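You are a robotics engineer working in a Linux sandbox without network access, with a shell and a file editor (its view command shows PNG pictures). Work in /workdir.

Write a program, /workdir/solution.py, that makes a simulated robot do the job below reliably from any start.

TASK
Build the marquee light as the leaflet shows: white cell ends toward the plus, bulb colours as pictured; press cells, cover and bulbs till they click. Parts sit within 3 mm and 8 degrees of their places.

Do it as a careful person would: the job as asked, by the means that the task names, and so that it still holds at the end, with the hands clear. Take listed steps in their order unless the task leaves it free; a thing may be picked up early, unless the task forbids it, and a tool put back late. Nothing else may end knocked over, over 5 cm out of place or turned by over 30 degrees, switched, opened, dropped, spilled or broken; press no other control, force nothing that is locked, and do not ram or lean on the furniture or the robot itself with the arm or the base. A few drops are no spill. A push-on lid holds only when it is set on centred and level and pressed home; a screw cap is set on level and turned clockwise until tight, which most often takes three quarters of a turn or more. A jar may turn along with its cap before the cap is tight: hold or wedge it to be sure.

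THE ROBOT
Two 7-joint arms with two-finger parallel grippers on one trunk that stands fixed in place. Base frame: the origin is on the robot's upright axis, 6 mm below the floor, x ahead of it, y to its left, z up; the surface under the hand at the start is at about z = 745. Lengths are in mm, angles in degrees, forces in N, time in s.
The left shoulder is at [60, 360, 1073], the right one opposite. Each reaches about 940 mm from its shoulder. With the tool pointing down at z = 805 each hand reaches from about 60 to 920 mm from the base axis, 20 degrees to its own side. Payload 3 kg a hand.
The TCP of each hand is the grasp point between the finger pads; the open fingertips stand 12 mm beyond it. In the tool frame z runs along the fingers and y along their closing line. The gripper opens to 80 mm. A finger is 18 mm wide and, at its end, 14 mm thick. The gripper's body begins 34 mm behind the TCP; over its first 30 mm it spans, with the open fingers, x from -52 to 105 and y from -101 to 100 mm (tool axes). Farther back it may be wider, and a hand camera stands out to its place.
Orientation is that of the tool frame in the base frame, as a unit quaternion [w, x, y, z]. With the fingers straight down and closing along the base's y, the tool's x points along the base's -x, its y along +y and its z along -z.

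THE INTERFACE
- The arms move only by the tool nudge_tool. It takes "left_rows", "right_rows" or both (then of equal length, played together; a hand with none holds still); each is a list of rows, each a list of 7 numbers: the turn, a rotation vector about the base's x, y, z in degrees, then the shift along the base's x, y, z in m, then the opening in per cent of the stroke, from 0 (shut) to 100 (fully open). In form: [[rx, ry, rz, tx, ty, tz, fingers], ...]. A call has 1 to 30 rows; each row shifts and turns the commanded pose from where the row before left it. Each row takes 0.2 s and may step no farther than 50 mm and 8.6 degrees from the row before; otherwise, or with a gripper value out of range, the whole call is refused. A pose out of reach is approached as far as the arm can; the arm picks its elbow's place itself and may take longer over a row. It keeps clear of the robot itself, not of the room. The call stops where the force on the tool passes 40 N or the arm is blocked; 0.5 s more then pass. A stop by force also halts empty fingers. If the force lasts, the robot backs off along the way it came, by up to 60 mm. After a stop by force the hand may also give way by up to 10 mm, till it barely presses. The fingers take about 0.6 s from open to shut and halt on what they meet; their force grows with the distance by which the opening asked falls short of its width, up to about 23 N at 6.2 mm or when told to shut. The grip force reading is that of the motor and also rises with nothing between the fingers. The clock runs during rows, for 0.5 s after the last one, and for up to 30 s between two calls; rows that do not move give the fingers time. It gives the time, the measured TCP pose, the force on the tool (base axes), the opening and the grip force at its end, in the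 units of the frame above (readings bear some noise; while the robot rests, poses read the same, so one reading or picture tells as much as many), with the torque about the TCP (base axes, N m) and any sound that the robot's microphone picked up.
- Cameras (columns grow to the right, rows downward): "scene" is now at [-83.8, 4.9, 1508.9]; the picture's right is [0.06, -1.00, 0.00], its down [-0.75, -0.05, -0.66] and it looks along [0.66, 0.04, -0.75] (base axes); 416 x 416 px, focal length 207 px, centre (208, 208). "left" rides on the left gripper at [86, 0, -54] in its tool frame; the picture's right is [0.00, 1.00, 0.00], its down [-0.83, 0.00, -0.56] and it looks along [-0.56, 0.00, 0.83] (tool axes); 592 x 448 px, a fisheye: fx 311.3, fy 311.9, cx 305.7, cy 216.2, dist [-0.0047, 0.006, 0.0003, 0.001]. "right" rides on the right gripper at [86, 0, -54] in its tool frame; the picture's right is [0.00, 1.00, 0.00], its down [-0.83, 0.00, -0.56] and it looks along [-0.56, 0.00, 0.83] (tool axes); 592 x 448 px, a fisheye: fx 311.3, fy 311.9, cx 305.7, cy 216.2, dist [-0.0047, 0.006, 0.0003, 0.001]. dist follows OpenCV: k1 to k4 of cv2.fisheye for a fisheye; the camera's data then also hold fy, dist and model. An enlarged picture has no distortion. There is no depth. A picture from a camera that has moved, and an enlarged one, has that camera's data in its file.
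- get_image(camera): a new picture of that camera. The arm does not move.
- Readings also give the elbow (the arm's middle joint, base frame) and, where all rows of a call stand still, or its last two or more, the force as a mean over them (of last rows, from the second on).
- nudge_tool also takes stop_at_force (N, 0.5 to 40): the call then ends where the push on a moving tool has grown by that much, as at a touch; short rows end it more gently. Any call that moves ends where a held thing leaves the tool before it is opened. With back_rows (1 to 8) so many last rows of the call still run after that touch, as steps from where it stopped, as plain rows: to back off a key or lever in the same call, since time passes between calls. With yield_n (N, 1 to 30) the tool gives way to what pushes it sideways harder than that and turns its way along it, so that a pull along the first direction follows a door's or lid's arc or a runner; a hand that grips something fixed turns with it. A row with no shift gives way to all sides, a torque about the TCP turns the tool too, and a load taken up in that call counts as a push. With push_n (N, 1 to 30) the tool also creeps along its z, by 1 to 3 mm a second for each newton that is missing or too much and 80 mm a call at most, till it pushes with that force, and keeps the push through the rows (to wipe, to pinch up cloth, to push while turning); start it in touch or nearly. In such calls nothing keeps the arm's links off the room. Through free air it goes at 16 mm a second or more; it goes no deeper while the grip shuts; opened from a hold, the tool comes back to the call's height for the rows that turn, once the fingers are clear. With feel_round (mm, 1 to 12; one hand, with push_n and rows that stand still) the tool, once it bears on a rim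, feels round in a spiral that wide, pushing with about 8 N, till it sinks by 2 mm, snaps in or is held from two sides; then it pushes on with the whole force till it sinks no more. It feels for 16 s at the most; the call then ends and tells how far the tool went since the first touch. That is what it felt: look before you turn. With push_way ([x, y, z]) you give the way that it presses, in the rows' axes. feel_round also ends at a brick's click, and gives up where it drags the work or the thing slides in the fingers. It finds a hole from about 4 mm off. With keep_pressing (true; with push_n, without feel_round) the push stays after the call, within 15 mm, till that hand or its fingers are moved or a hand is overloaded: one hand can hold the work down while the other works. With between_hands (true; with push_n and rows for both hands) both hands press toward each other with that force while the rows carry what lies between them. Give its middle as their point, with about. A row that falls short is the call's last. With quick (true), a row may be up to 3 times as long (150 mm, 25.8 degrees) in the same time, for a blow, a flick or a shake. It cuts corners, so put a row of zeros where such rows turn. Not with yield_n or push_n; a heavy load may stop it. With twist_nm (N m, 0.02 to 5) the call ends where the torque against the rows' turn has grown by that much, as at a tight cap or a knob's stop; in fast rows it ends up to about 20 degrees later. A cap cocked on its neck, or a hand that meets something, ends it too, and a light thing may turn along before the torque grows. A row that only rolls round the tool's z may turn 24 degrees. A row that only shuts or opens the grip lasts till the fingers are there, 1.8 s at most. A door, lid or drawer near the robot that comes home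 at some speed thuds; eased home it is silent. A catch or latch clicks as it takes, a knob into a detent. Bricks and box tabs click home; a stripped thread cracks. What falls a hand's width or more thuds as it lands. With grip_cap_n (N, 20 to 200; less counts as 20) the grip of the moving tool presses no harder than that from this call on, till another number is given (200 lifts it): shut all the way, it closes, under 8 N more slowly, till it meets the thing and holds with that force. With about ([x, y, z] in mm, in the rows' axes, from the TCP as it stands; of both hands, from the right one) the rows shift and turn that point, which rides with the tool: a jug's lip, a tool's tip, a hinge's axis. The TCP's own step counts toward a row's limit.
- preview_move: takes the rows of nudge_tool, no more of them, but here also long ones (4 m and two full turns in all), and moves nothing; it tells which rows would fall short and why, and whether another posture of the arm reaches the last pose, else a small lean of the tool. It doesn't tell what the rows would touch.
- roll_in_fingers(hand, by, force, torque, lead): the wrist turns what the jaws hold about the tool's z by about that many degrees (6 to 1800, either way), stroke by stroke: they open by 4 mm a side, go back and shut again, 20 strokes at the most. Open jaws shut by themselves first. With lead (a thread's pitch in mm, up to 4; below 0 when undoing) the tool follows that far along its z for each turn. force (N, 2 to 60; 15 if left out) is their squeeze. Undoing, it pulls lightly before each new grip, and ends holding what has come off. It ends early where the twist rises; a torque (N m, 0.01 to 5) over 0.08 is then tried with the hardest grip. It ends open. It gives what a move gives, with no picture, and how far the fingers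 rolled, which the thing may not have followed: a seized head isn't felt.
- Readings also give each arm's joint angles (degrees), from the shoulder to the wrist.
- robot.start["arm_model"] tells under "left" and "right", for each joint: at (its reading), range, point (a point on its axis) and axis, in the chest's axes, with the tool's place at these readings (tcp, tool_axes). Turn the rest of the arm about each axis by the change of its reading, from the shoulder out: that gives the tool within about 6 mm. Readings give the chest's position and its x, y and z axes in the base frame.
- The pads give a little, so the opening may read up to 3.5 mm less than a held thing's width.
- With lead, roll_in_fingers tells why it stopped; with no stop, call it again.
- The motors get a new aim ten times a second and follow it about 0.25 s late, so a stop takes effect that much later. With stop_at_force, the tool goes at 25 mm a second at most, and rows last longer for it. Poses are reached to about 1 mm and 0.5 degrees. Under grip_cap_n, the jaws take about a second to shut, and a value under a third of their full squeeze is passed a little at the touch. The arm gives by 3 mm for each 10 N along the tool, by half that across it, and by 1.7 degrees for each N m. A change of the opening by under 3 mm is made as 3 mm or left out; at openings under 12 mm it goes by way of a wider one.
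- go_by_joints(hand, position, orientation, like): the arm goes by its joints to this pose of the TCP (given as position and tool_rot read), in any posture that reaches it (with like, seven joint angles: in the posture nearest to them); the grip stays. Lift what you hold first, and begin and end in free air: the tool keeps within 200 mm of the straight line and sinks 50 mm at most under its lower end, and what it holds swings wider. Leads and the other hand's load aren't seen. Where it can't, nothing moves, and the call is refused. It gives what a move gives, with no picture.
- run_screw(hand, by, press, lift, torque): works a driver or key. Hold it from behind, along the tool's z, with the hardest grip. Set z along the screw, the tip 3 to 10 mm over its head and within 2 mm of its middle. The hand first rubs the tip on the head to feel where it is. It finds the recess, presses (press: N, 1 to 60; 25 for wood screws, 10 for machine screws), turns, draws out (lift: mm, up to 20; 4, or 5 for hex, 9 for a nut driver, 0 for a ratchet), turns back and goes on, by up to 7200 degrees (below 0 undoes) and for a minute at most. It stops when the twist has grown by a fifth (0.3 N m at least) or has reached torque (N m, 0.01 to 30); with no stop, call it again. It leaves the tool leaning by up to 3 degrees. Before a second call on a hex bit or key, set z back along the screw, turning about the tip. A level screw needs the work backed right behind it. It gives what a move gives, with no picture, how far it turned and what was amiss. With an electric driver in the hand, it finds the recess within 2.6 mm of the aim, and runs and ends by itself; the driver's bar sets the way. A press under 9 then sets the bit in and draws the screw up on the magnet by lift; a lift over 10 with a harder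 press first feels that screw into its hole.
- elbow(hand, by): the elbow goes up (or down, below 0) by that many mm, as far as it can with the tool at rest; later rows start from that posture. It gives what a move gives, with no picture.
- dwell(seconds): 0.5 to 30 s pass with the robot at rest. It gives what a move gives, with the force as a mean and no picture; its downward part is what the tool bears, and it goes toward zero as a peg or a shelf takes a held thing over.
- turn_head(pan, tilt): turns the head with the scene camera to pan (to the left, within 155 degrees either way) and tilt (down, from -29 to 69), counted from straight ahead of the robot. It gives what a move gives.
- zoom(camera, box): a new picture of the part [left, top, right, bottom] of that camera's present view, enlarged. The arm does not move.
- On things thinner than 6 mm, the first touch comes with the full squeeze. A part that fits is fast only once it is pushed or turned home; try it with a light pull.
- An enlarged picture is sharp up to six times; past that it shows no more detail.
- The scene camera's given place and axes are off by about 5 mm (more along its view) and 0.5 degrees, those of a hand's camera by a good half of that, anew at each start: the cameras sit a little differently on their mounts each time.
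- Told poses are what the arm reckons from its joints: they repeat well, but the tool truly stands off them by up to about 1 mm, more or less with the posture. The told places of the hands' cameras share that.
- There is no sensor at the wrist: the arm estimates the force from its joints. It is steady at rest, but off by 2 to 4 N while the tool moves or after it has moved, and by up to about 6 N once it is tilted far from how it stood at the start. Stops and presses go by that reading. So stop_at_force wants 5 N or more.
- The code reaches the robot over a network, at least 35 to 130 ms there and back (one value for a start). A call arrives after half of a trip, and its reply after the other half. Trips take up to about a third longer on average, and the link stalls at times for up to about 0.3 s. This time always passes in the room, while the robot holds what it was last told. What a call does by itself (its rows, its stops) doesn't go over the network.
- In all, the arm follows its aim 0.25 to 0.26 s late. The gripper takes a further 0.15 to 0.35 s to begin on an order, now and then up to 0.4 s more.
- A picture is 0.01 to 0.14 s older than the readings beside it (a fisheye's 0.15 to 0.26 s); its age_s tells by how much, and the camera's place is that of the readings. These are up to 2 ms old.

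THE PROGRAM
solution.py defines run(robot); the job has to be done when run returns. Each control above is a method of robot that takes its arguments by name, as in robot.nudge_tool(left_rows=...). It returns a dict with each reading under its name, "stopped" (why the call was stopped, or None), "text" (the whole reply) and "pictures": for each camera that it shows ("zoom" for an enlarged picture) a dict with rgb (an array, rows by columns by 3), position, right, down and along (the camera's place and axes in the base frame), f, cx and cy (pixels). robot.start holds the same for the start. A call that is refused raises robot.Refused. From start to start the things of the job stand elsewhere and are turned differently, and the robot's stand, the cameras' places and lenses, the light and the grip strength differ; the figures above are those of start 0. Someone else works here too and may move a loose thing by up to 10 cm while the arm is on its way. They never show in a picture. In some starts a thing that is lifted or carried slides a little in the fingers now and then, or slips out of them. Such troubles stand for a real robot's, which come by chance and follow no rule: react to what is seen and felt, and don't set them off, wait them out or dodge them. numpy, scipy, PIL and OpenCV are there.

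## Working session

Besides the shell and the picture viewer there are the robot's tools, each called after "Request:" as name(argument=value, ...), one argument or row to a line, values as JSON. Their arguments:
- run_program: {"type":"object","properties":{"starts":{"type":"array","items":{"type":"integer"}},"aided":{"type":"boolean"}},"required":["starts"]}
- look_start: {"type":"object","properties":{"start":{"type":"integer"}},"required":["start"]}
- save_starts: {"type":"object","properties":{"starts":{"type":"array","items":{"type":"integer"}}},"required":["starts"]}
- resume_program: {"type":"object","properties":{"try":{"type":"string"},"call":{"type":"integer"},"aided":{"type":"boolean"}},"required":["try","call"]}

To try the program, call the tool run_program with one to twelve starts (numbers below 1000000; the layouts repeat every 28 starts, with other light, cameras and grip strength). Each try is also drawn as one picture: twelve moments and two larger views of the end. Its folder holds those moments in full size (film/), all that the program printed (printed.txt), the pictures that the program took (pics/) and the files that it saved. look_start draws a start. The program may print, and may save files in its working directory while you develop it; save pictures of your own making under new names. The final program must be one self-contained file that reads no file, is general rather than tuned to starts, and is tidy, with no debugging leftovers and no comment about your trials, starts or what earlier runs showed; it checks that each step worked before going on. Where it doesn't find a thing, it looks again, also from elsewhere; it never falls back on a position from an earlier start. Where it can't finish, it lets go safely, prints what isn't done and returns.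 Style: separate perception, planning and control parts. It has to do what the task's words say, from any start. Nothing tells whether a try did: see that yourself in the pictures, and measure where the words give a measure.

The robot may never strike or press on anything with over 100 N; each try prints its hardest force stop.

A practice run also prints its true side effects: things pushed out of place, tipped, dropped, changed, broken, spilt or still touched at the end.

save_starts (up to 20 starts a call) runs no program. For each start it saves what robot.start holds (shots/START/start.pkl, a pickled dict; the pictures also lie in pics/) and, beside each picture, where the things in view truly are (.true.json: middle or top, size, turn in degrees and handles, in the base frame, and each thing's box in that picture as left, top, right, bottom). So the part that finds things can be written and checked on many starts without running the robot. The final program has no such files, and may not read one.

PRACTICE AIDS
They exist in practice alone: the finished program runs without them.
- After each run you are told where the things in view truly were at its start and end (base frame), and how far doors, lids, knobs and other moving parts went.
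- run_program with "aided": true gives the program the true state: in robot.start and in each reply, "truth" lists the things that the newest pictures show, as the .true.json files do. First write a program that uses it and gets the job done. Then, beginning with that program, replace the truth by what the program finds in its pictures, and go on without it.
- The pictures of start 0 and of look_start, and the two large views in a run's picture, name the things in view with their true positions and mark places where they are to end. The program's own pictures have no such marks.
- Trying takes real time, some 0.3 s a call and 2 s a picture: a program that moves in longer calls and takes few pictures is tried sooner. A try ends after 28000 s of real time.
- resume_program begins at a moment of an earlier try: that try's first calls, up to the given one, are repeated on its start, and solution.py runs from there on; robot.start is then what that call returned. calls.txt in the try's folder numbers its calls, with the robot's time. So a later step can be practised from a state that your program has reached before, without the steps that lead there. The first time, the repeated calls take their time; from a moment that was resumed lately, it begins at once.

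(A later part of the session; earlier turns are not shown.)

```bash
cd /workdir && ls -la src dev sv | head -100 && cat src/a_geometry.py src/b_models.py
```

```text
dev:
total 81424
drwxr-xr-x  2 agent agent     4096 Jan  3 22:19 .
drwxr-xr-x 10 agent agent     4096 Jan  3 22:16 ..
-rw-r--r--  1 agent agent     1279 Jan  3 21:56 ba.pkl
-rw-r--r--  1 agent agent     4010 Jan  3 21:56 ba.py
-rw-r--r--  1 agent agent     2536 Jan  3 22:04 base0.py
-rw-r--r--  1 agent agent     2209 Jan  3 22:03 base1.py
-rw-r--r--  1 agent agent     1566 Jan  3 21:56 col.py
-rw-r--r--  1 agent agent 47340233 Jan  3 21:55 data27.pkl
-rw-r--r--  1 agent agent 15814436 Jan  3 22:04 data27b.pkl
-rw-r--r--  1 agent agent  8434212 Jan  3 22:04 data27c.pkl
-rw-r--r--  1 agent agent 11597164 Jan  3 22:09 data27d.pkl
-rw-r--r--  1 agent agent     1290 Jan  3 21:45 e1.py
-rw-r--r--  1 agent agent     1640 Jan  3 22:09 e10.py
-rw-r--r--  1 agent agent     3475 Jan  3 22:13 e11.py
-rw-r--r--  1 agent agent     2269 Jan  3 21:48 e2.py
-rw-r--r--  1 agent agent      179 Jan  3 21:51 e3.py
-rw-r--r--  1 agent agent      634 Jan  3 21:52 e4.py
-rw-r--r--  1 agent agent     2590 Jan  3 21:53 e5.py
-rw-r--r--  1 agent agent      858 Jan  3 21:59 e6.py
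-rw-r--r--  1 agent agent      615 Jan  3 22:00 e7.py
-rw-r--r--  1 agent agent     1315 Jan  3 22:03 e8.py
-rw-r--r--  1 agent agent     2219 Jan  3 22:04 e9.py
-rw-r--r--  1 agent agent      708 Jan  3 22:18 ed.py
-rw-r--r--  1 agent agent     1362 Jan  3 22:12 kin.py
-rw-r--r--  1 agent agent    55737 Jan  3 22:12 kin27.pkl
-rwxr-xr-x  1 agent agent      306 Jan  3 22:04 last.sh
-rw-r--r--  1 agent agent     1525 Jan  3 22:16 lib.py
-rw-r--r--  1 agent agent     3464 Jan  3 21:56 meas.py
-rw-r--r--  1 agent agent     2315 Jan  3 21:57 meas2.py
-rw-r--r--  1 agent agent      743 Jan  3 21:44 mont.py
-rw-r--r--  1 agent agent      944 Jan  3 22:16 t1.py
-rw-r--r--  1 agent agent     2799 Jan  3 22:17 t2.py
-rw-r--r--  1 agent agent     3228 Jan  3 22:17 t3.py
-rw-r--r--  1 agent agent     2512 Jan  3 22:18 t4.py
-rw-r--r--  1 agent agent      554 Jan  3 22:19 t5.py
-rw-r--r--  1 agent agent      266 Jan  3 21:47 truth.py

src:
total 56
drwxr-xr-x  2 agent agent  4096 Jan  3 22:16 .
drwxr-xr-x 10 agent agent  4096 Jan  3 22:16 ..
-rw-r--r--  1 agent agent  2517 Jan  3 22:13 a_geometry.py
-rw-r--r--  1 agent agent 10784 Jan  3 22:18 b_models.py
-rw-r--r--  1 agent agent 21091 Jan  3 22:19 c_perception.py
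-rw-r--r--  1 agent agent  4265 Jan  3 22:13 d_kinematics.py

sv:
total 56852
drwxr-xr-x  2 agent agent     4096 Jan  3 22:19 .
drwxr-xr-x 10 agent agent     4096 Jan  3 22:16 ..
-rw-r--r--  1 agent agent 12170816 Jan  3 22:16 28.pkl
-rw-r--r--  1 agent agent   641947 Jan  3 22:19 28.png
-rw-r--r--  1 agent agent 12451993 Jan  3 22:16 30.pkl
-rw-r--r--  1 agent agent   649994 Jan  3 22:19 30.png
-rw-r--r--  1 agent agent 10990681 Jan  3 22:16 32.pkl
-rw-r--r--  1 agent agent   604581 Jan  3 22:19 32.png
-rw-r--r--  1 agent agent 10726737 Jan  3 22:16 50.pkl
-rw-r--r--  1 agent agent   650627 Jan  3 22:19 50.png
-rw-r--r--  1 agent agent  2325917 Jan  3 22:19 w28.pk
-rw-r--r--  1 agent agent  2325866 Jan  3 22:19 w30.pk
-rw-r--r--  1 agent agent  2325952 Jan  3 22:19 w32.pk
-rw-r--r--  1 agent agent  2325880 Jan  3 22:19 w50.pk
"""Builds the marquee light: two cells, their cover, two numerals and twelve bulbs.

The file has five parts: models (geometry of the kit and of the hand), perception,
planning, control and the job itself.  Lengths are in mm, angles in degrees.
A pose is an array [x, y, z, yaw, pitch]; most functions also take stacks of poses.
"""
from dataclasses import dataclass, field
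from functools import lru_cache
from itertools import product

import cv2
import numpy as np
from scipy import ndimage
from scipy.spatial.transform import Rotation

# ======================================================================================
# Models: geometry
# ======================================================================================

YAW, PITCH = 3, 4
UP = np.array([0., 0., 1., 0., 0.])
FINGERS_DOWN = np.diag([-1., 1., -1.])


def wrap(angle):
    return (angle + 180.) % 360. - 180.


def heading(vector):
    return np.degrees(np.arctan2(vector[..., 1], vector[..., 0]))


def direction(angle):
    return np.stack([np.cos(np.radians(angle)), np.sin(np.radians(angle))], -1)


def length(vector):
    return np.linalg.norm(vector, axis=-1)


def unit(vector):
    return vector / np.maximum(length(vector), 1e-9)[..., None]


def ramp(value, zero, one):
    return np.clip((value - zero) / (one - zero), 0, 1)


def axes(pose):
    """Rotation of a pose: yaw about the upright axis, then pitch (x dips) about its own y."""
    (cy, sy), (cp, sp) = (np.moveaxis(direction(pose[..., k]), -1, 0) for k in (YAW, PITCH))
    rows = [cy * cp, -sy, cy * sp, sy * cp, cy, sy * sp, -sp, 0 * sp, cp]
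    return np.stack(rows, -1).reshape(*pose.shape[:-1], 3, 3)


def tool_axes(pose):
    """The fingers point down at pitch 0; a positive pitch lifts the camera's side."""
    return axes(pose) @ FINGERS_DOWN


def to_world(pose, points):
    return points @ np.swapaxes(axes(pose), -1, -2) + pose[..., None, :3]


def to_local(pose, points):
    return (points - pose[:3]) @ axes(pose)


def carried(pose, old, new):
    """Where `pose` ends when it is fixed to a frame that moves from `old` to `new`."""
    offset = np.einsum('...ij,...kj,...k->...i', axes(new), axes(old), (pose - old)[..., :3])
    return np.concatenate([new[..., :3] + offset, (pose + new - old)[..., 3:]], -1)


def arc(centre, radius, start=0, end=360, count=25):
    return np.asarray(centre) + radius * direction(np.linspace(start, end, count))


def at_height(points, z):
    return np.column_stack([points, np.broadcast_to(z, len(points))])


# ======================================================================================
# Models: visible edges.  Each gives points and tangents, with its paint to their left.
# ======================================================================================

def resample(loop, spacing):
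    """Evenly spaced points and their tangents along a closed polygon."""
    sides = np.roll(loop, -1, 0) - loop
    ends = np.cumsum(length(sides))
    stations = np.arange(spacing / 2, ends[-1], spacing)
    index = np.searchsorted(ends, stations)
    tangents = unit(sides)[index]
    return (loop + sides)[index] - (ends[index] - stations)[:, None] * tangents, tangents


def faces_eye(points, tangents, eye):
    return ((eye - points) * np.cross(tangents, UP[:3])).sum(1) > 0


class Prism:
    """Silhouette of an upright prism over a counter-clockwise outline."""

    def __init__(self, paint, outline, foot, top, spacing):
        self.paint, self.foot, self.top = paint, foot, top
        self.points, self.tangents = resample(at_height(outline, 0), spacing)

    def edges(self, eye):
        heights = np.where(faces_eye(self.points, self.tangents, eye), self.foot, self.top)
        yield self.paint, at_height(self.points[:, :2], heights), self.tangents


class Rims:
    """Level circles at which a top face ends; a negative radius is a hole."""

    def __init__(self, paint, centres, radius, height, whole=False):
        angles = np.arange(0, 360, 15)
        self.paint, self.whole = paint, whole
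        self.points = at_height(np.vstack([c + abs(radius) * direction(angles) for c in centres]), height)
        self.tangents = at_height(np.tile(np.sign(radius) * direction(angles + 90), (len(centres), 1)), 0)

    def edges(self, eye):
        sharp = self.whole | ~faces_eye(self.points, self.tangents, eye)
        yield self.paint, self.points[sharp], self.tangents[sharp]


class Turned:
    """Silhouette of convex sections round the x axis, each a paint and a list of (x, radius)."""

    def __init__(self, *sections):
        ring = direction(np.arange(0, 360, 7.5))
        self.sections = [(paint, np.array([[x, *(r * d)] for x, r in profile for d in ring]))
                         for paint, profile in sections]

    def edges(self, eye):
        ahead = unit(-eye)
        right = unit(np.cross(ahead, [.1, 1, .2]))
        frame = np.array([right, np.cross(right, ahead), ahead]).T

        def flat(points):
            rays = (points - eye) @ frame
            return (length(eye) * rays[:, :2] / rays[:, 2:]).astype(np.float32)

        hulls = [cloud[cv2.convexHull(flat(cloud), returnPoints=False).ravel()] for _, cloud in self.sections]
        for (paint, _), hull in zip(self.sections, hulls):
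            points, tangents = resample(hull, 1.2)
            others = [flat(other) for other in hulls if other is not hull]
            outside = [all(cv2.pointPolygonTest(other, spot.tolist(), True) < -.3 for other in others)
                       for spot in flat(points)]
            if paint:
                yield paint, points[outside], tangents[outside]


class Band:
    """The visible half of a circle round the x axis, with the paint on its -x side."""

    def __init__(self, paint, x, radius):
        self.paint = paint
        self.normals = np.insert(direction(np.arange(0, 360, 7.5)), 0, 0, 1)
        self.points = radius * self.normals + [x, 0, 0]

    def edges(self, eye):
        front = (unit(eye - self.points) * self.normals).sum(1) > .25
        yield self.paint, self.points[front], np.cross(self.normals[front], [1, 0, 0])


# ======================================================================================
# Models: the kit
# ======================================================================================

def rectangle(half_x, half_y, corner=0., centre=(0, 0)):
    quarters = zip([(1, 1), (-1, 1), (-1, -1), (1, -1)], range(0, 360, 90))
    return np.vstack([arc(centre + np.multiply(sign, [half_x - corner, half_y - corner]), corner,
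                          start, start + 90, 5 if corner else 1) for sign, start in quarters])


def block(centre, half_x, half_y, top, corner=0., bevel=0.):
    """An obstacle that stands up to `top`, with rounded upright corners and top edges."""
    return [*centre, half_x, half_y, top, corner, bevel]


@dataclass(eq=False)
class Kind:
    name: str
    count: int
    patches: list           # (paint, outline, holes) as seen from above
    top: float              # height of those patches over the origin
    edges: list
    blocks: list
    rest: float = 0.        # height of the origin over what the thing lies on
    symmetry: int = 360
    depth: float = 0.       # how far it sinks into its seat
    clicks: bool = True

    def __post_init__(self):
        self.outline = np.vstack([outline for _, outline, _ in self.patches])
        self.blocks = np.array(self.blocks, float)
        self.size = length(np.abs(self.blocks[:, :2]) + self.blocks[:, 2:4]).max()
        self.paint = self.patches[0][0]


@dataclass(eq=False)
class Thing:
    kind: Kind
    pose: np.ndarray
    seat: np.ndarray = None                         # its place in the board's frame, once fitted
    failed: list = field(default_factory=list)      # tool poses at which taking it went wrong


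SOCKET_COLOURS = {
    (-72, 86): 'pink', (-72, 43): 'yellow', (-72, -1): 'teal', (-72, -44): 'pink',
    (14, 86): 'pink', (51, 86): 'teal', (88, 86): 'yellow', (15, 34): 'yellow',
    (62.2, 36.9): 'teal', (85, -2.6): 'pink', (59.5, -40.4): 'yellow', (13.2, -33): 'teal'}
SOCKETS = np.array(list(SOCKET_COLOURS))
BOARD_TOP, SOCKET_TOP, CLIP_TOP, CLIP_Y = 16., 30., 27., -90.2
GLOBE_RADIUS, LYING_PITCH, GLOBE_OVER_HOLE = 11., 16., 12.
ONE_MIDDLE, FIVE_MIDDLE = np.array([-72., 21.]), np.array([42., -1.])
ONE_OUTLINE = np.array([(-90, -62), (-54, -62), (-54, 104), (-90, 104), (-112, 85), (-112, 62), (-90, 70)])
FIVE_OUTLINE = np.vstack([
    arc((88, 86), 18, -90, 90), [(-4, 104)], arc((14, 34), 18, 180, 308), arc(FIVE_MIDDLE, 25, 128, -132),
    arc((13.2, -33), 18, 48, 228), arc(FIVE_MIDDLE, 61, -132, 99.4, 40), [(32, 68)]])
RACK_HOLES = 47. * np.array(list(product((-1.5, -.5, .5, 1.5), (-1, 0, 1))))
CRADLE_POSTS = np.array(list(product((-30, -11.7, 11.7, 30), (-18, 18))))
GLOBE_PROFILE = [(-11.1, 0), (-10.8, 2.8), (-9.5, 6.6), (-7.5, 8.9), (-4, 10.7), (0, 11.1), (3, 10.9), (6, 10), (10, 7.6)]


def numeral(name, outline, sockets, middle):
    outline, holes = outline - middle, sockets - middle
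    border, along = resample(outline, 7)
    inset = border + 5 * along[:, ::-1] * [-1, 1]
    return Kind(name, 1, [('gold', outline, [arc(hole, 7) for hole in holes])], 12,
                [Prism('gold', outline, .5, 12, 2.5), Rims('bright', holes, -8.6, 12, whole=True)],
                [block(c, 5.5, 5.5, 12, 5.5) for c in inset] + [block(c, 18, 18, 12, 18) for c in holes],
                depth=SOCKET_TOP - BOARD_TOP, clicks=False)


def bulb(colour):
    body = Turned((colour, GLOBE_PROFILE), (colour, [(9, 7.2), (12.2, 7.2)]), (None, [(12, 4.5), (24, 4.5)]))
    return Kind(f'{colour} bulb', 4, [(colour, arc((0, 0), 11.3), [])], 0, [body],
                [block((0, 0), 11, 11, 11, 11, 11), block((14, 0), 11, 5.5, 2, 3, 3)],
                rest=GLOBE_RADIUS, symmetry=1, depth=12)


BOARD = Kind('board', 1, [('purple', rectangle(126, 114, 20), [arc(s, 8) for s in SOCKETS])], BOARD_TOP,
             [Prism('purple', rectangle(126, 114, 20), 4, BOARD_TOP - .4, 4),
              Rims('bright', SOCKETS, 7.9, SOCKET_TOP - .6), Rims('bright', SOCKETS, -5.1, SOCKET_TOP - .4)],
             [block((0, 0), 126, 114, BOARD_TOP, 20), *(block(s, 8, 8, SOCKET_TOP, 8) for s in SOCKETS),
              *(block((x, CLIP_Y), half, 10.5, CLIP_TOP) for x, half in ((-50, 8), (0, 16), (50, 8)))])
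ONE = numeral('numeral one', ONE_OUTLINE, SOCKETS[:4], ONE_MIDDLE)
FIVE = numeral('numeral five', FIVE_OUTLINE, SOCKETS[4:], FIVE_MIDDLE)
COVER = Kind('cover', 1, [('pink', rectangle(61.8, 14.7), [])], 16,
             [Prism('pink', rectangle(61.7, 14.6), .3, 19.2, 2),
              Rims('gold', [(x, 0) for x in range(-40, 41, 20)], 4.2, 19.3, whole=True)],
             [block((0, 0), 61.8, 14.7, 19)], symmetry=180, depth=CLIP_TOP - BOARD_TOP)
CELL = Kind('cell', 2, [('teal', rectangle(17, 7, centre=(-8, 0)), []), ('grey', rectangle(6.5, 7, centre=(16.5, 0)), [])], 0,
            [Turned(('teal', [(-24.7, 6.8), (9, 6.8)]), ('grey', [(9, 7), (23.3, 7)])), Band('teal', 9, 7)],
            [block((0, 0), 25, 7, 7, 4, 4)], rest=7, depth=CLIP_TOP - BOARD_TOP)
BULBS = [bulb(colour) for colour in ('pink', 'yellow', 'teal')]
RACK = Kind('rack', 1, [('shade', arc(hole, 5.5), []) for hole in RACK_HOLES], 14, [],
            [block((0, 0), 95, 72, 14, 6)], symmetry=180)
CRADLE = Kind('cradle', 1, [('shade', rectangle(37.5, 37.5), [rectangle(34.5, 34.5)]),
                            *(('shade', rectangle(32, 4.5, centre=(0, y)), []) for y in (-18, 18))], 5, [],
              [block((0, 0), 36, 36, 4), *(block((0, y), 32, 2.5, 7) for y in (-18, 18)),
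               *(block(post, 2, 2.5, 14) for post in CRADLE_POSTS)], symmetry=180)
PARTS = [FIVE, ONE, COVER, CELL, *BULBS]

# The leaflet's steps: each kind of part with its seats, as poses in the board's frame.
STEPS = [
    (CELL, [(x, CLIP_Y, BOARD_TOP + CELL.rest, 0, 0) for x in (-28.9, 28.9)]),
    (COVER, [(0, CLIP_Y, BOARD_TOP, 0, 0)]),
    (FIVE, [(*FIVE_MIDDLE, BOARD_TOP, 0, 0)]),
    (ONE, [(*ONE_MIDDLE, BOARD_TOP, 0, 0)]),
    *((kind, [(*socket, SOCKET_TOP + GLOBE_OVER_HOLE, 0, 90)
              for socket, colour in SOCKET_COLOURS.items() if colour == kind.paint]) for kind in BULBS)]


# ======================================================================================
# Models: the hand, in the tool frame
# ======================================================================================

FULL_OPENING, FINGER_HALF_WIDTH, FINGERTIP = 80., 8.7, 12.
CAMERA_PLACE = np.array([86., 0., -54.])
# Side view of one finger as (distance outward from its pad, z).
FINGER_PROFILE = np.array([(-1, 12), (13, 12), (16, -7), (37, -28), (44, -45), (14, -45), (16, -26), (-1, -8)])
PAD_EDGES = np.array([[(8.7, 2, 9.3), (8.7, 7, 9.3)], [(8.7, 9.55, 7), (8.7, 9.55, -4)],
                      [(7, 8.35, -5.7), (-7, 8.35, -5.7)], [(-8.65, 7, -5.7), (-8.65, 2, -5.7)]])


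def finger_edges(width):
    """Sharp edges of the open pads as (points, tangents), the lighter side to their left."""
    points, tangents = [], []
    for side, ends in product((-1, 1), PAD_EDGES):
        start, end = (ends + [0, width / 2, 0]) * [1, side, 1]
        points += list(np.linspace(start, end, 10))
        tangents += [side * unit(end - start)] * 10
    return np.array(points), np.array(tangents)
```

```bash
cd /workdir && cat src/c_perception.py
```

```text
# ======================================================================================
# Perception: pictures
# ======================================================================================

def chroma(rgb, dark=8.):
    """Log ratios of red and of blue to green; they fade out at levels under `dark`."""
    red, green, blue = np.moveaxis(np.log(rgb + np.float32(dark)), -1, 0)
    return red - green, blue - green


def balanced(rgb):
    """Evens out a camera's colour cast by the wood of the table, as far as that shows."""
    sample = rgb[::6, ::6]
    a, b = chroma(sample)
    wood = (a > .08) & (a < .35) & (b < -.18) & (b > -.6) & (sample[..., 1] > 70) & (sample[..., 0] < 250)
    if wood.mean() < .25:
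        return rgb
    return np.minimum(rgb * np.exp(np.float32([.18 - np.median(a[wood]), 0, -.35 - np.median(b[wood])])), 255)


def paint_share(rgb, paint):
    """How much each pixel looks like a paint, from 0 to 1; 'bright' is its log brightness."""
    if paint == 'bright':
        return np.log(rgb[..., 1] + 8.)
    if paint == 'shade':
        red = np.ascontiguousarray(rgb[..., 0])
        return ramp(np.log((cv2.medianBlur(red, 15) + 8.) / (red + 8.)), .04, .3)
    if paint in ('gold', 'yellow'):
        a, b = chroma(rgb, 40.)
        return ramp(b, -.45, -.68) * ramp(a + .4 * b, .14, .04)
    a, b = chroma(rgb)
    if paint == 'purple':
        return ramp(b, 0, .3) * ramp(b - a, -.3, -.1) * ramp(a, -.1, .1)
    if paint == 'pink':
        return ramp(a + b, .05, .35) * ramp(a - b, 0, .12)
    if paint == 'teal':
        return ramp(a, -.05, -.4)
    return ramp(np.hypot(a, b), .32, .2)


class View:
    """One enlarged picture of a hand camera, with where the camera and the hand stood."""

    def __init__(self, picture, tcp, tool, width, mount):
        self.rgb = picture['rgb']
        self.smooth = balanced(cv2.GaussianBlur(self.rgb.astype(np.float32), (0, 0), .8))
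        self.focal = picture['f']
        self.centre = np.array([picture['cx'], picture['cy']]) - .5
        self.told_eye = np.array(picture['position'])
        self.told_axes = np.array([picture[name] for name in ('right', 'down', 'along')]).T
        self.tcp, self.tool, self.width = tcp, tool, width
        self.correct(mount)
        self.clear = self._clear_of_hand()

    def correct(self, mount):
        """Applies the camera's mounting error: a shift and a rotation vector in the tool frame."""
        self.eye = self.told_eye + self.tool @ mount[:3]
        self.axes = Rotation.from_rotvec(self.tool @ mount[3:], degrees=True).as_matrix() @ self.told_axes

    def project(self, points):
        rays = (points - self.eye) @ self.axes
        return self.centre + self.focal * rays[..., :2] / np.maximum(rays[..., 2:], 1)

    def scale(self, points):
        """Pixels per mm at these points."""
        return self.focal / np.maximum((points - self.eye) @ self.axes[:, 2], 1)

    def slide(self, point, z):
        """The point at height z that shows where `point` shows."""
        return self.eye + (point - self.eye) * (z - self.eye[2]) / (point[2] - self.eye[2])

    def frames(self, points):
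        return np.abs(self.project(points) - len(self.rgb) / 2).max(-1) < len(self.rgb) / 2 - 5

    def sees(self, points):
        u, v = np.moveaxis(np.clip(self.project(points), 0, len(self.rgb) - 1).astype(int), -1, 0)
        return self.clear[v, u]

    def colours(self, pixels):
        grid = np.float32(pixels).reshape(-1, pixels.shape[-2], 2)
        found = cv2.remap(self.smooth, grid, None, cv2.INTER_LINEAR, borderMode=cv2.BORDER_REPLICATE)
        return found.reshape(*pixels.shape[:-1], 3)

    def share(self, points, paint):
        return paint_share(self.colours(self.project(points)), paint)

    def pad_edges(self):
        points, tangents = finger_edges(self.width)
        return self.tcp + points @ self.tool.T, tangents @ self.tool.T

    def _clear_of_hand(self):
        mask = np.zeros(self.rgb.shape[:2], np.uint8)
        mask[4:-4, 4:-4] = 1
        pieces = [list(product((-20, 21), (-102, 102), (-36, -70)))]
        for side, corners in product((-1, 1), ([0, 1, 2, 7], [2, 3, 6, 7], [3, 4, 5, 6])):
            pieces.append([(x, side * (self.width / 2 + y), z) for y, z in FINGER_PROFILE[corners] for x in (-10, 10)])
        for piece in pieces:
            pixels = self.project(self.tcp + np.array(piece) @ self.tool.T).astype(np.int32)
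            cv2.fillConvexPoly(mask, cv2.convexHull(pixels), 0)
        return mask > 0


# ======================================================================================
# Perception: measuring a thing by its edges
# ======================================================================================

@dataclass
class Match:
    """Model points with the picture edges that were found for them."""
    view: View
    points: np.ndarray
    pixels: np.ndarray
    normals: np.ndarray
    scale: np.ndarray
    sought: int

    def misses(self, world):
        return ((self.pixels - self.view.project(world)) * self.normals).sum(1) / self.scale


def match_edges(view, paint, points, world, tangents, reach, on_hand=False):
    """Looks across each edge, up to `reach` mm either way, for where the paint ends."""
    visible = view.frames(world) if on_hand else view.sees(world)
    if visible.sum() < 3:
        return None
    points, world, tangents = points[visible], world[visible], tangents[visible]
    pixels, scale = view.project(world), view.scale(world)
    normals = unit(view.project(world + .1 * tangents) - pixels)[:, ::-1] * [-1, 1]
    span = np.maximum(reach * scale, 2.5)[:, None]
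    offsets = np.arange(-np.ceil(span.max()) - 6, np.ceil(span.max()) + 6.1, .5)
    profile = view.colours(pixels[:, None] + offsets[:, None] * normals[:, None])
    drop = -7.5 * ndimage.gaussian_filter1d(paint_share(profile, paint), 3, axis=1, order=1)
    response = np.maximum(drop, 0) * np.exp(-.5 * (offsets / span) ** 2)
    if reach <= 1:
        response = ramp(drop, .05, .3) * length(ndimage.gaussian_filter1d(profile, 1.2, axis=1, order=1))
    best = np.clip((response * (np.abs(offsets) <= span)).argmax(1), 1, len(offsets) - 2)
    rows = np.arange(len(best))
    before, peak, after = (response[rows, best + k] for k in (-1, 0, 1))
    found = (drop[rows, best] > .12) & (peak >= np.maximum(before, after))
    shift = offsets[best] + .25 * (after - before) / np.maximum(2 * peak - before - after, 1e-6)
    pixels = pixels + shift[:, None] * normals
    return Match(view, points[found], pixels[found], normals[found], scale[found], len(found))


def match_thing(edges, pose, views, reach):
    matches = [match_edges(view, paint, points, to_world(pose, points), tangents @ axes(pose).T, reach)
               for view in views for shape in edges
               for paint, points, tangents in shape.edges(to_local(pose, view.eye))]
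    return [match for match in matches if match]


def solve(misses, values, spread, tolerance):
    """Robust least squares; `spread` is how far each value is expected to lie from zero."""
    for _ in range(4):
        error = misses(values)
        slope = np.array([misses(values + .01 * step) - error for step in np.eye(len(values))]) / .01
        weighted = slope / (tolerance ** 2 + error ** 2) / 4 / (1 + (error / tolerance / 3) ** 2)
        values = values - np.linalg.solve(weighted @ slope.T + np.diag(spread ** -2.),
                                          weighted @ error + values / spread ** 2)
    return values


def measure(edges, guess, views, spread, reaches=(5, 2.5, 1, .6)):
    """The pose that lays the edges onto the pictures, and the share of them that was found there.

    A last unknown takes up how much blur makes all outlines seem too wide or too narrow.
    """
    change, spread = np.zeros(6), np.array([*spread, .2])

    def misses(values):
        return np.hstack([m.misses(to_world(guess + values[:5], m.points)) - values[5] for m in matches])

    for reach in reaches:
        matches = match_thing(edges, guess + change[:5], views, reach)
        if not matches:
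            return guess, 0.
        change = solve(misses, change, spread, max(reach / 3, .2))
    close = np.abs(misses(change)) < np.maximum(.5, 1.2 / np.hstack([m.scale for m in matches]))
    return guess + change[:5], close.sum() / max(sum(m.sought for m in matches), 20)


def camera_shift(view):
    """The shift of a hand's camera that lays the pads' edges best onto its picture."""
    points, tangents = view.pad_edges()
    outward = .6 * unit(np.cross(view.eye - points, tangents))
    across = np.arange(-7, 7.1, .5)
    shifts = np.array(list(product(across, across, np.arange(-12, 12.1, 1.5)))) @ view.axes.T
    light, dark = (view.share(points + side * outward - shifts[:, None], 'bright') for side in (1, -1))
    return shifts[np.clip(light - dark, 0, .8).sum(1).argmax()] @ view.tool


def calibrate(views, board, pad_weight=2):
    """A hand camera's mounting error and the board's pose, from pictures of it and of the pads.

    The first view has to show both pads.
    """
    change, spread = np.zeros(11), np.array([4, 4, 4, .5, .5, .5, 10, 10, 10, 5, .2])
    change[:3] = camera_shift(views[0])

    def misses(values):
        for view in views:
            view.correct(values[:6])
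        pose = board + [*values[6:10], 0]
        return np.hstack([(m.misses(to_world(pose, m.points)) - values[10]) / 2 for m in on_board]
                         + [pad_weight * m.misses(m.points) for m in on_pads if m])

    for reach in (10, 6, 3, 1, 1, .6):
        on_pads = []
        for view in views:
            view.correct(change[:6])
            points, tangents = view.pad_edges()
            on_pads.append(match_edges(view, 'bright', points, points, tangents, 1, on_hand=True))
        on_board = match_thing(BOARD.edges[:1 if reach > 5 else None], board + [*change[6:10], 0], views, reach)
        change = solve(misses, change, spread, max(reach / 3, .2))
    return change[:6], board + [*change[6:10], 0]


# ======================================================================================
# Perception: finding things
# ======================================================================================

CELL_SIZE = 1.5
LEAST_SCORE = {BOARD: .4, RACK: .5, CRADLE: .12}


@lru_cache(maxsize=None)
def stencils(kind, yaw):
    """For each paint of a kind, weights that reward it on the thing and punish it around."""
    half = int(length(kind.outline).max() / CELL_SIZE) + 6
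    turn = axes(np.array([0, 0, 0, yaw, 0.]))[:2, :2]
    inside = {}
    for paint, outline, holes in kind.patches:
        loops = [np.int32(16 * (half + loop @ turn.T / CELL_SIZE)) for loop in (outline, *holes)]
        cv2.fillPoly(inside.setdefault(paint, np.zeros((2 * half + 1,) * 2, np.uint8)), loops, 1, shift=4)
    area = sum(int(mask.sum()) for mask in inside.values())
    weights = {}
    for paint, mask in inside.items():
        around = ndimage.binary_dilation(mask, iterations=4) & (mask == 0)
        weights[paint] = np.float32(mask - around * (mask.sum() / around.sum())) / area
    return weights


class TopView:
    """The pictures laid out on a level plane, as if seen from straight above."""

    def __init__(self, views, low, high, z):
        self.views, self.low, self.z = views, np.array(low, float), z
        xs, ys = (np.arange(a, b, CELL_SIZE) for a, b in zip(low, high))
        points = np.dstack([*np.meshgrid(xs, ys), np.full((len(ys), len(xs)), z)])
        steepness = np.array([view.sees(points) * unit(view.eye - points)[..., 2] for view in views])
        self.source, self.seen = steepness.argmax(0), steepness.max(0) > 0
        self.rgb = np.zeros(points.shape, np.uint8)
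        for index, view in enumerate(views):
            self.rgb[self.source == index] = view.colours(view.project(points))[self.source == index]
        self.unexplained = self.seen.astype(np.uint8)

    def cells(self, points):
        return np.int32(np.round((points[..., :2] - self.low) / CELL_SIZE))

    def shows(self, thing):
        columns, rows = self.cells(to_world(thing.pose, at_height(thing.kind.outline, 0))).T
        return ndimage.map_coordinates(self.seen.view(np.uint8), [rows, columns], order=0).mean() > .8

    def explain(self, thing, margin=4):
        """Takes a thing out of the further search."""
        outlines = [outline for _, outline, _ in thing.kind.patches]
        for outline in outlines if thing.kind.edges else [rectangle(*thing.kind.blocks[0, 2:4])]:
            loop = [self.cells(to_world(thing.pose * [1, 1, 1, 1, 0], at_height(outline, 0)))]
            cv2.fillPoly(self.unexplained, loop, 0)
            cv2.polylines(self.unexplained, loop, True, 0, int(2 * margin / CELL_SIZE))

    def sightings(self, kind):
        """Yields places that look like this kind, best first, as (pose, view)."""
        shares = {paint: np.float32(paint_share(self.rgb, paint) * self.unexplained) for paint in stencils(kind, 0)}
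        if shares[kind.paint].sum() < .4 * (stencils(kind, 0)[kind.paint] > 0).sum() and kind is not CRADLE:
            return
        best, yaws = np.zeros(self.seen.shape, np.float32), np.zeros(self.seen.shape)
        for yaw in range(0, kind.symmetry, 4 if kind.size > 50 else 10):
            score = sum(cv2.filter2D(shares[paint], -1, weights, borderType=cv2.BORDER_CONSTANT)
                        for paint, weights in stencils(kind, yaw).items())
            yaws[score > best] = yaw
            best = np.maximum(best, score)
        for _ in range(kind.count + 3):
            _, score, _, (column, row) = cv2.minMaxLoc(best)
            if score < LEAST_SCORE.get(kind, .42):
                return
            self.score = score
            place = self.low + CELL_SIZE * np.array([column, row])
            yield np.array([*place, self.z, yaws[row, column], 0]), self.views[self.source[row, column]]
            cv2.circle(best, (column, row), int(.7 * kind.size / CELL_SIZE), 0, -1)

    def tall_things(self):
        """Cells that show neither wood, nor floor, nor a known thing: the leaflet, a cup, walls."""
        foreign = (paint_share(self.rgb, 'grey') > .8) | (paint_share(self.rgb, 'pink') > .5)
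        foreign &= (self.rgb[..., 0] > 70) & (self.unexplained > 0)
        closed = cv2.morphologyEx(foreign.astype(np.uint8), cv2.MORPH_CLOSE, np.ones((5, 5)))
        cores = cv2.morphologyEx(closed, cv2.MORPH_OPEN, np.ones((11, 11)))
        return ndimage.binary_propagation(cores, mask=cv2.morphologyEx(closed, cv2.MORPH_OPEN, np.ones((3, 3))))


NECK_SPOTS = np.array([(x, *(r * d)) for x, r in ((9.5, 6.5), (11.5, 6), (11.5, 3))
                       for d in direction(np.arange(0, 360, 30))])
STEM_SPOTS = np.array([(x, *(2.5 * d)) for x in range(15, 24, 2) for d in direction(np.arange(0, 360, 60))])


def stem_evidence(kind, poses, view):
    """How well a picture shows a bulb's neck and stem where each pose would have them."""
    total = 0
    for spots, paint, neutral in ((NECK_SPOTS, kind.paint, .5), (STEM_SPOTS, 'grey', .2)):
        world = to_world(poses, spots)
        beside_globe = length(np.cross(unit(world - view.eye), poses[:, None, :3] - view.eye)) > GLOBE_RADIUS + .4
        total = total + ((view.share(world, paint) - neutral) * beside_globe * view.sees(world)).mean(1)
    return total


class World:
    """What is known of the table and the things on it."""

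    def __init__(self, board):
        self.board = Thing(BOARD, board)
        self.table = board[2]
        self.things = [self.board]
        self.area = self.room = self.room_origin = None

    def loose(self, kind):
        return [thing for thing in self.things if thing.kind is kind and thing.seat is None]

    def on_board(self, seat):
        return carried(np.array(seat, float), np.zeros(5), self.board.pose)

    def move_board(self, pose):
        self.board.pose = pose
        for thing in self.things:
            if thing.seat is not None:
                thing.pose = self.on_board(thing.seat)

    def room_at(self, points):
        """Distance to the nearest tall thing."""
        cells = np.moveaxis((points[..., 1::-1] - self.room_origin[::-1]) / CELL_SIZE, -1, 0)
        return ndimage.map_coordinates(self.room, cells.reshape(2, -1), order=1, mode='nearest').reshape(cells.shape[1:])

    def ground_at(self, point):
        """Height of the flat top that lies under a point."""
        tops = [self.table]
        for thing in self.things:
            if thing.kind in (BOARD, RACK, CRADLE, ONE, FIVE):
                _, _, half_x, half_y, top, _, _ = thing.kind.blocks[0]
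                outline = thing.kind.outline if thing.kind.edges else rectangle(half_x, half_y)
                if cv2.pointPolygonTest(np.float32(outline), to_local(thing.pose, point)[:2].tolist(), False) > 0:
                    tops.append(thing.pose[2] + top)
        return max(tops)

    def take_in(self, views, low, high):
        """Brings the things within a rectangle of the table up to date with these pictures."""
        top = TopView(views, low, high, self.table + GLOBE_RADIUS)
        for kind in (RACK, *PARTS, CRADLE):
            if kind is CRADLE:
                for thing in self.things:
                    if thing.kind is not CRADLE:
                        top.explain(thing, 5 if thing.kind is CELL else 12)
            found = []
            for pose, view in top.sightings(kind):
                thing = self._confirm(kind, pose, view, found)
                if thing and top.shows(thing):
                    thing.score = top.score
                    found.append(thing)
                if len(found) == kind.count:
                    break
            self._merge(kind, found, top)
            for thing in self.loose(kind) if kind in (FIVE, ONE, COVER, CELL) else []:
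                top.explain(thing, 2)
        return top

    def map_room(self, top):
        """Notes where tall things stand, and the part of the table that the kit lay on."""
        for thing in self.things:
            top.explain(thing, 16)
        self.room = CELL_SIZE * ndimage.distance_transform_edt(~top.tall_things())
        self.room_origin = top.low
        if self.area is None:
            corners = np.vstack([to_world(t.pose, at_height(t.kind.outline, 0)) for t in self.things])
            self.area = cv2.convexHull(np.float32(corners[:, :2]))

    def refine(self, kind, pose, views):
        """Measures a loose part; on the bare table its height and slant are known beforehand."""
        raised = pose[2] - kind.rest - self.table > 2
        uncertain = raised or kind is CELL
        if kind in BULBS and pose[PITCH] > 60:
            return measure(kind.edges, pose, views, (5, 5, 1, .01, .01))
        return measure(kind.edges, pose, views, (5, 5, 3 if uncertain else .3, 10, 4 if uncertain else .1))

    def _confirm(self, kind, pose, view, found):
        """Checks a sighting against the picture's edges; gives the thing, or None."""
        seen = pose[:3].copy()
        ground = self.ground_at(view.slide(seen, seen[2] + 8)) if kind in (CELL, *BULBS) else self.table
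        pose[:3] = view.slide(seen, ground + kind.rest + kind.top) - kind.top * UP[:3]
        if not kind.edges:
            return Thing(kind, pose)
        others = found + [t for t in self.things if t.kind is kind and t.seat is not None]
        if any(length(view.slide(t.pose[:3], seen[2]) - seen) < .5 * kind.size for t in others):
            return None
        if kind in BULBS:
            pose = self._bulb_pose(kind, pose, view)
        pose, support = self.refine(kind, pose, [view])
        thing = Thing(kind, pose)
        thing.support = support
        return thing if support > .55 else None

    def _bulb_pose(self, kind, pose, view):
        globe = Turned((kind.paint, arc((0, 0), GLOBE_RADIUS, 0, 180, 19)))
        pose, _ = measure([globe], pose, [view], (5, 5, .3, .01, .01), (3, 1.5, .6))
        lying = np.array([[*pose[:3], yaw, LYING_PITCH] for yaw in range(0, 360, 5)])
        evidence = ndimage.gaussian_filter1d(stem_evidence(kind, lying, view), 1, mode='wrap')
        for rack in self.loose(RACK):
            holes = to_world(rack.pose, at_height(RACK_HOLES, RACK.top + GLOBE_OVER_HOLE))
            standing = np.array([*view.slide(pose[:3], holes[0, 2]), 0, 90])
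            if length(holes - standing[:3]).min() < 5:
                return standing
        return lying[evidence.argmax()]

    def _merge(self, kind, found, top):
        """Known things take their new poses; those that should have shown and didn't are dropped."""
        known, current = self.loose(kind), []
        for thing in found:
            same = [t for t in known if t not in current and length(t.pose[:2] - thing.pose[:2]) < 15]
            if same:
                same[0].pose = thing.pose
            current.append(same[0] if same else thing)
        current += [t for t in known if t not in current and not top.shows(t)]
        self.things = [t for t in self.things if t not in known] + current[:1 if kind.count == 1 else None]
```

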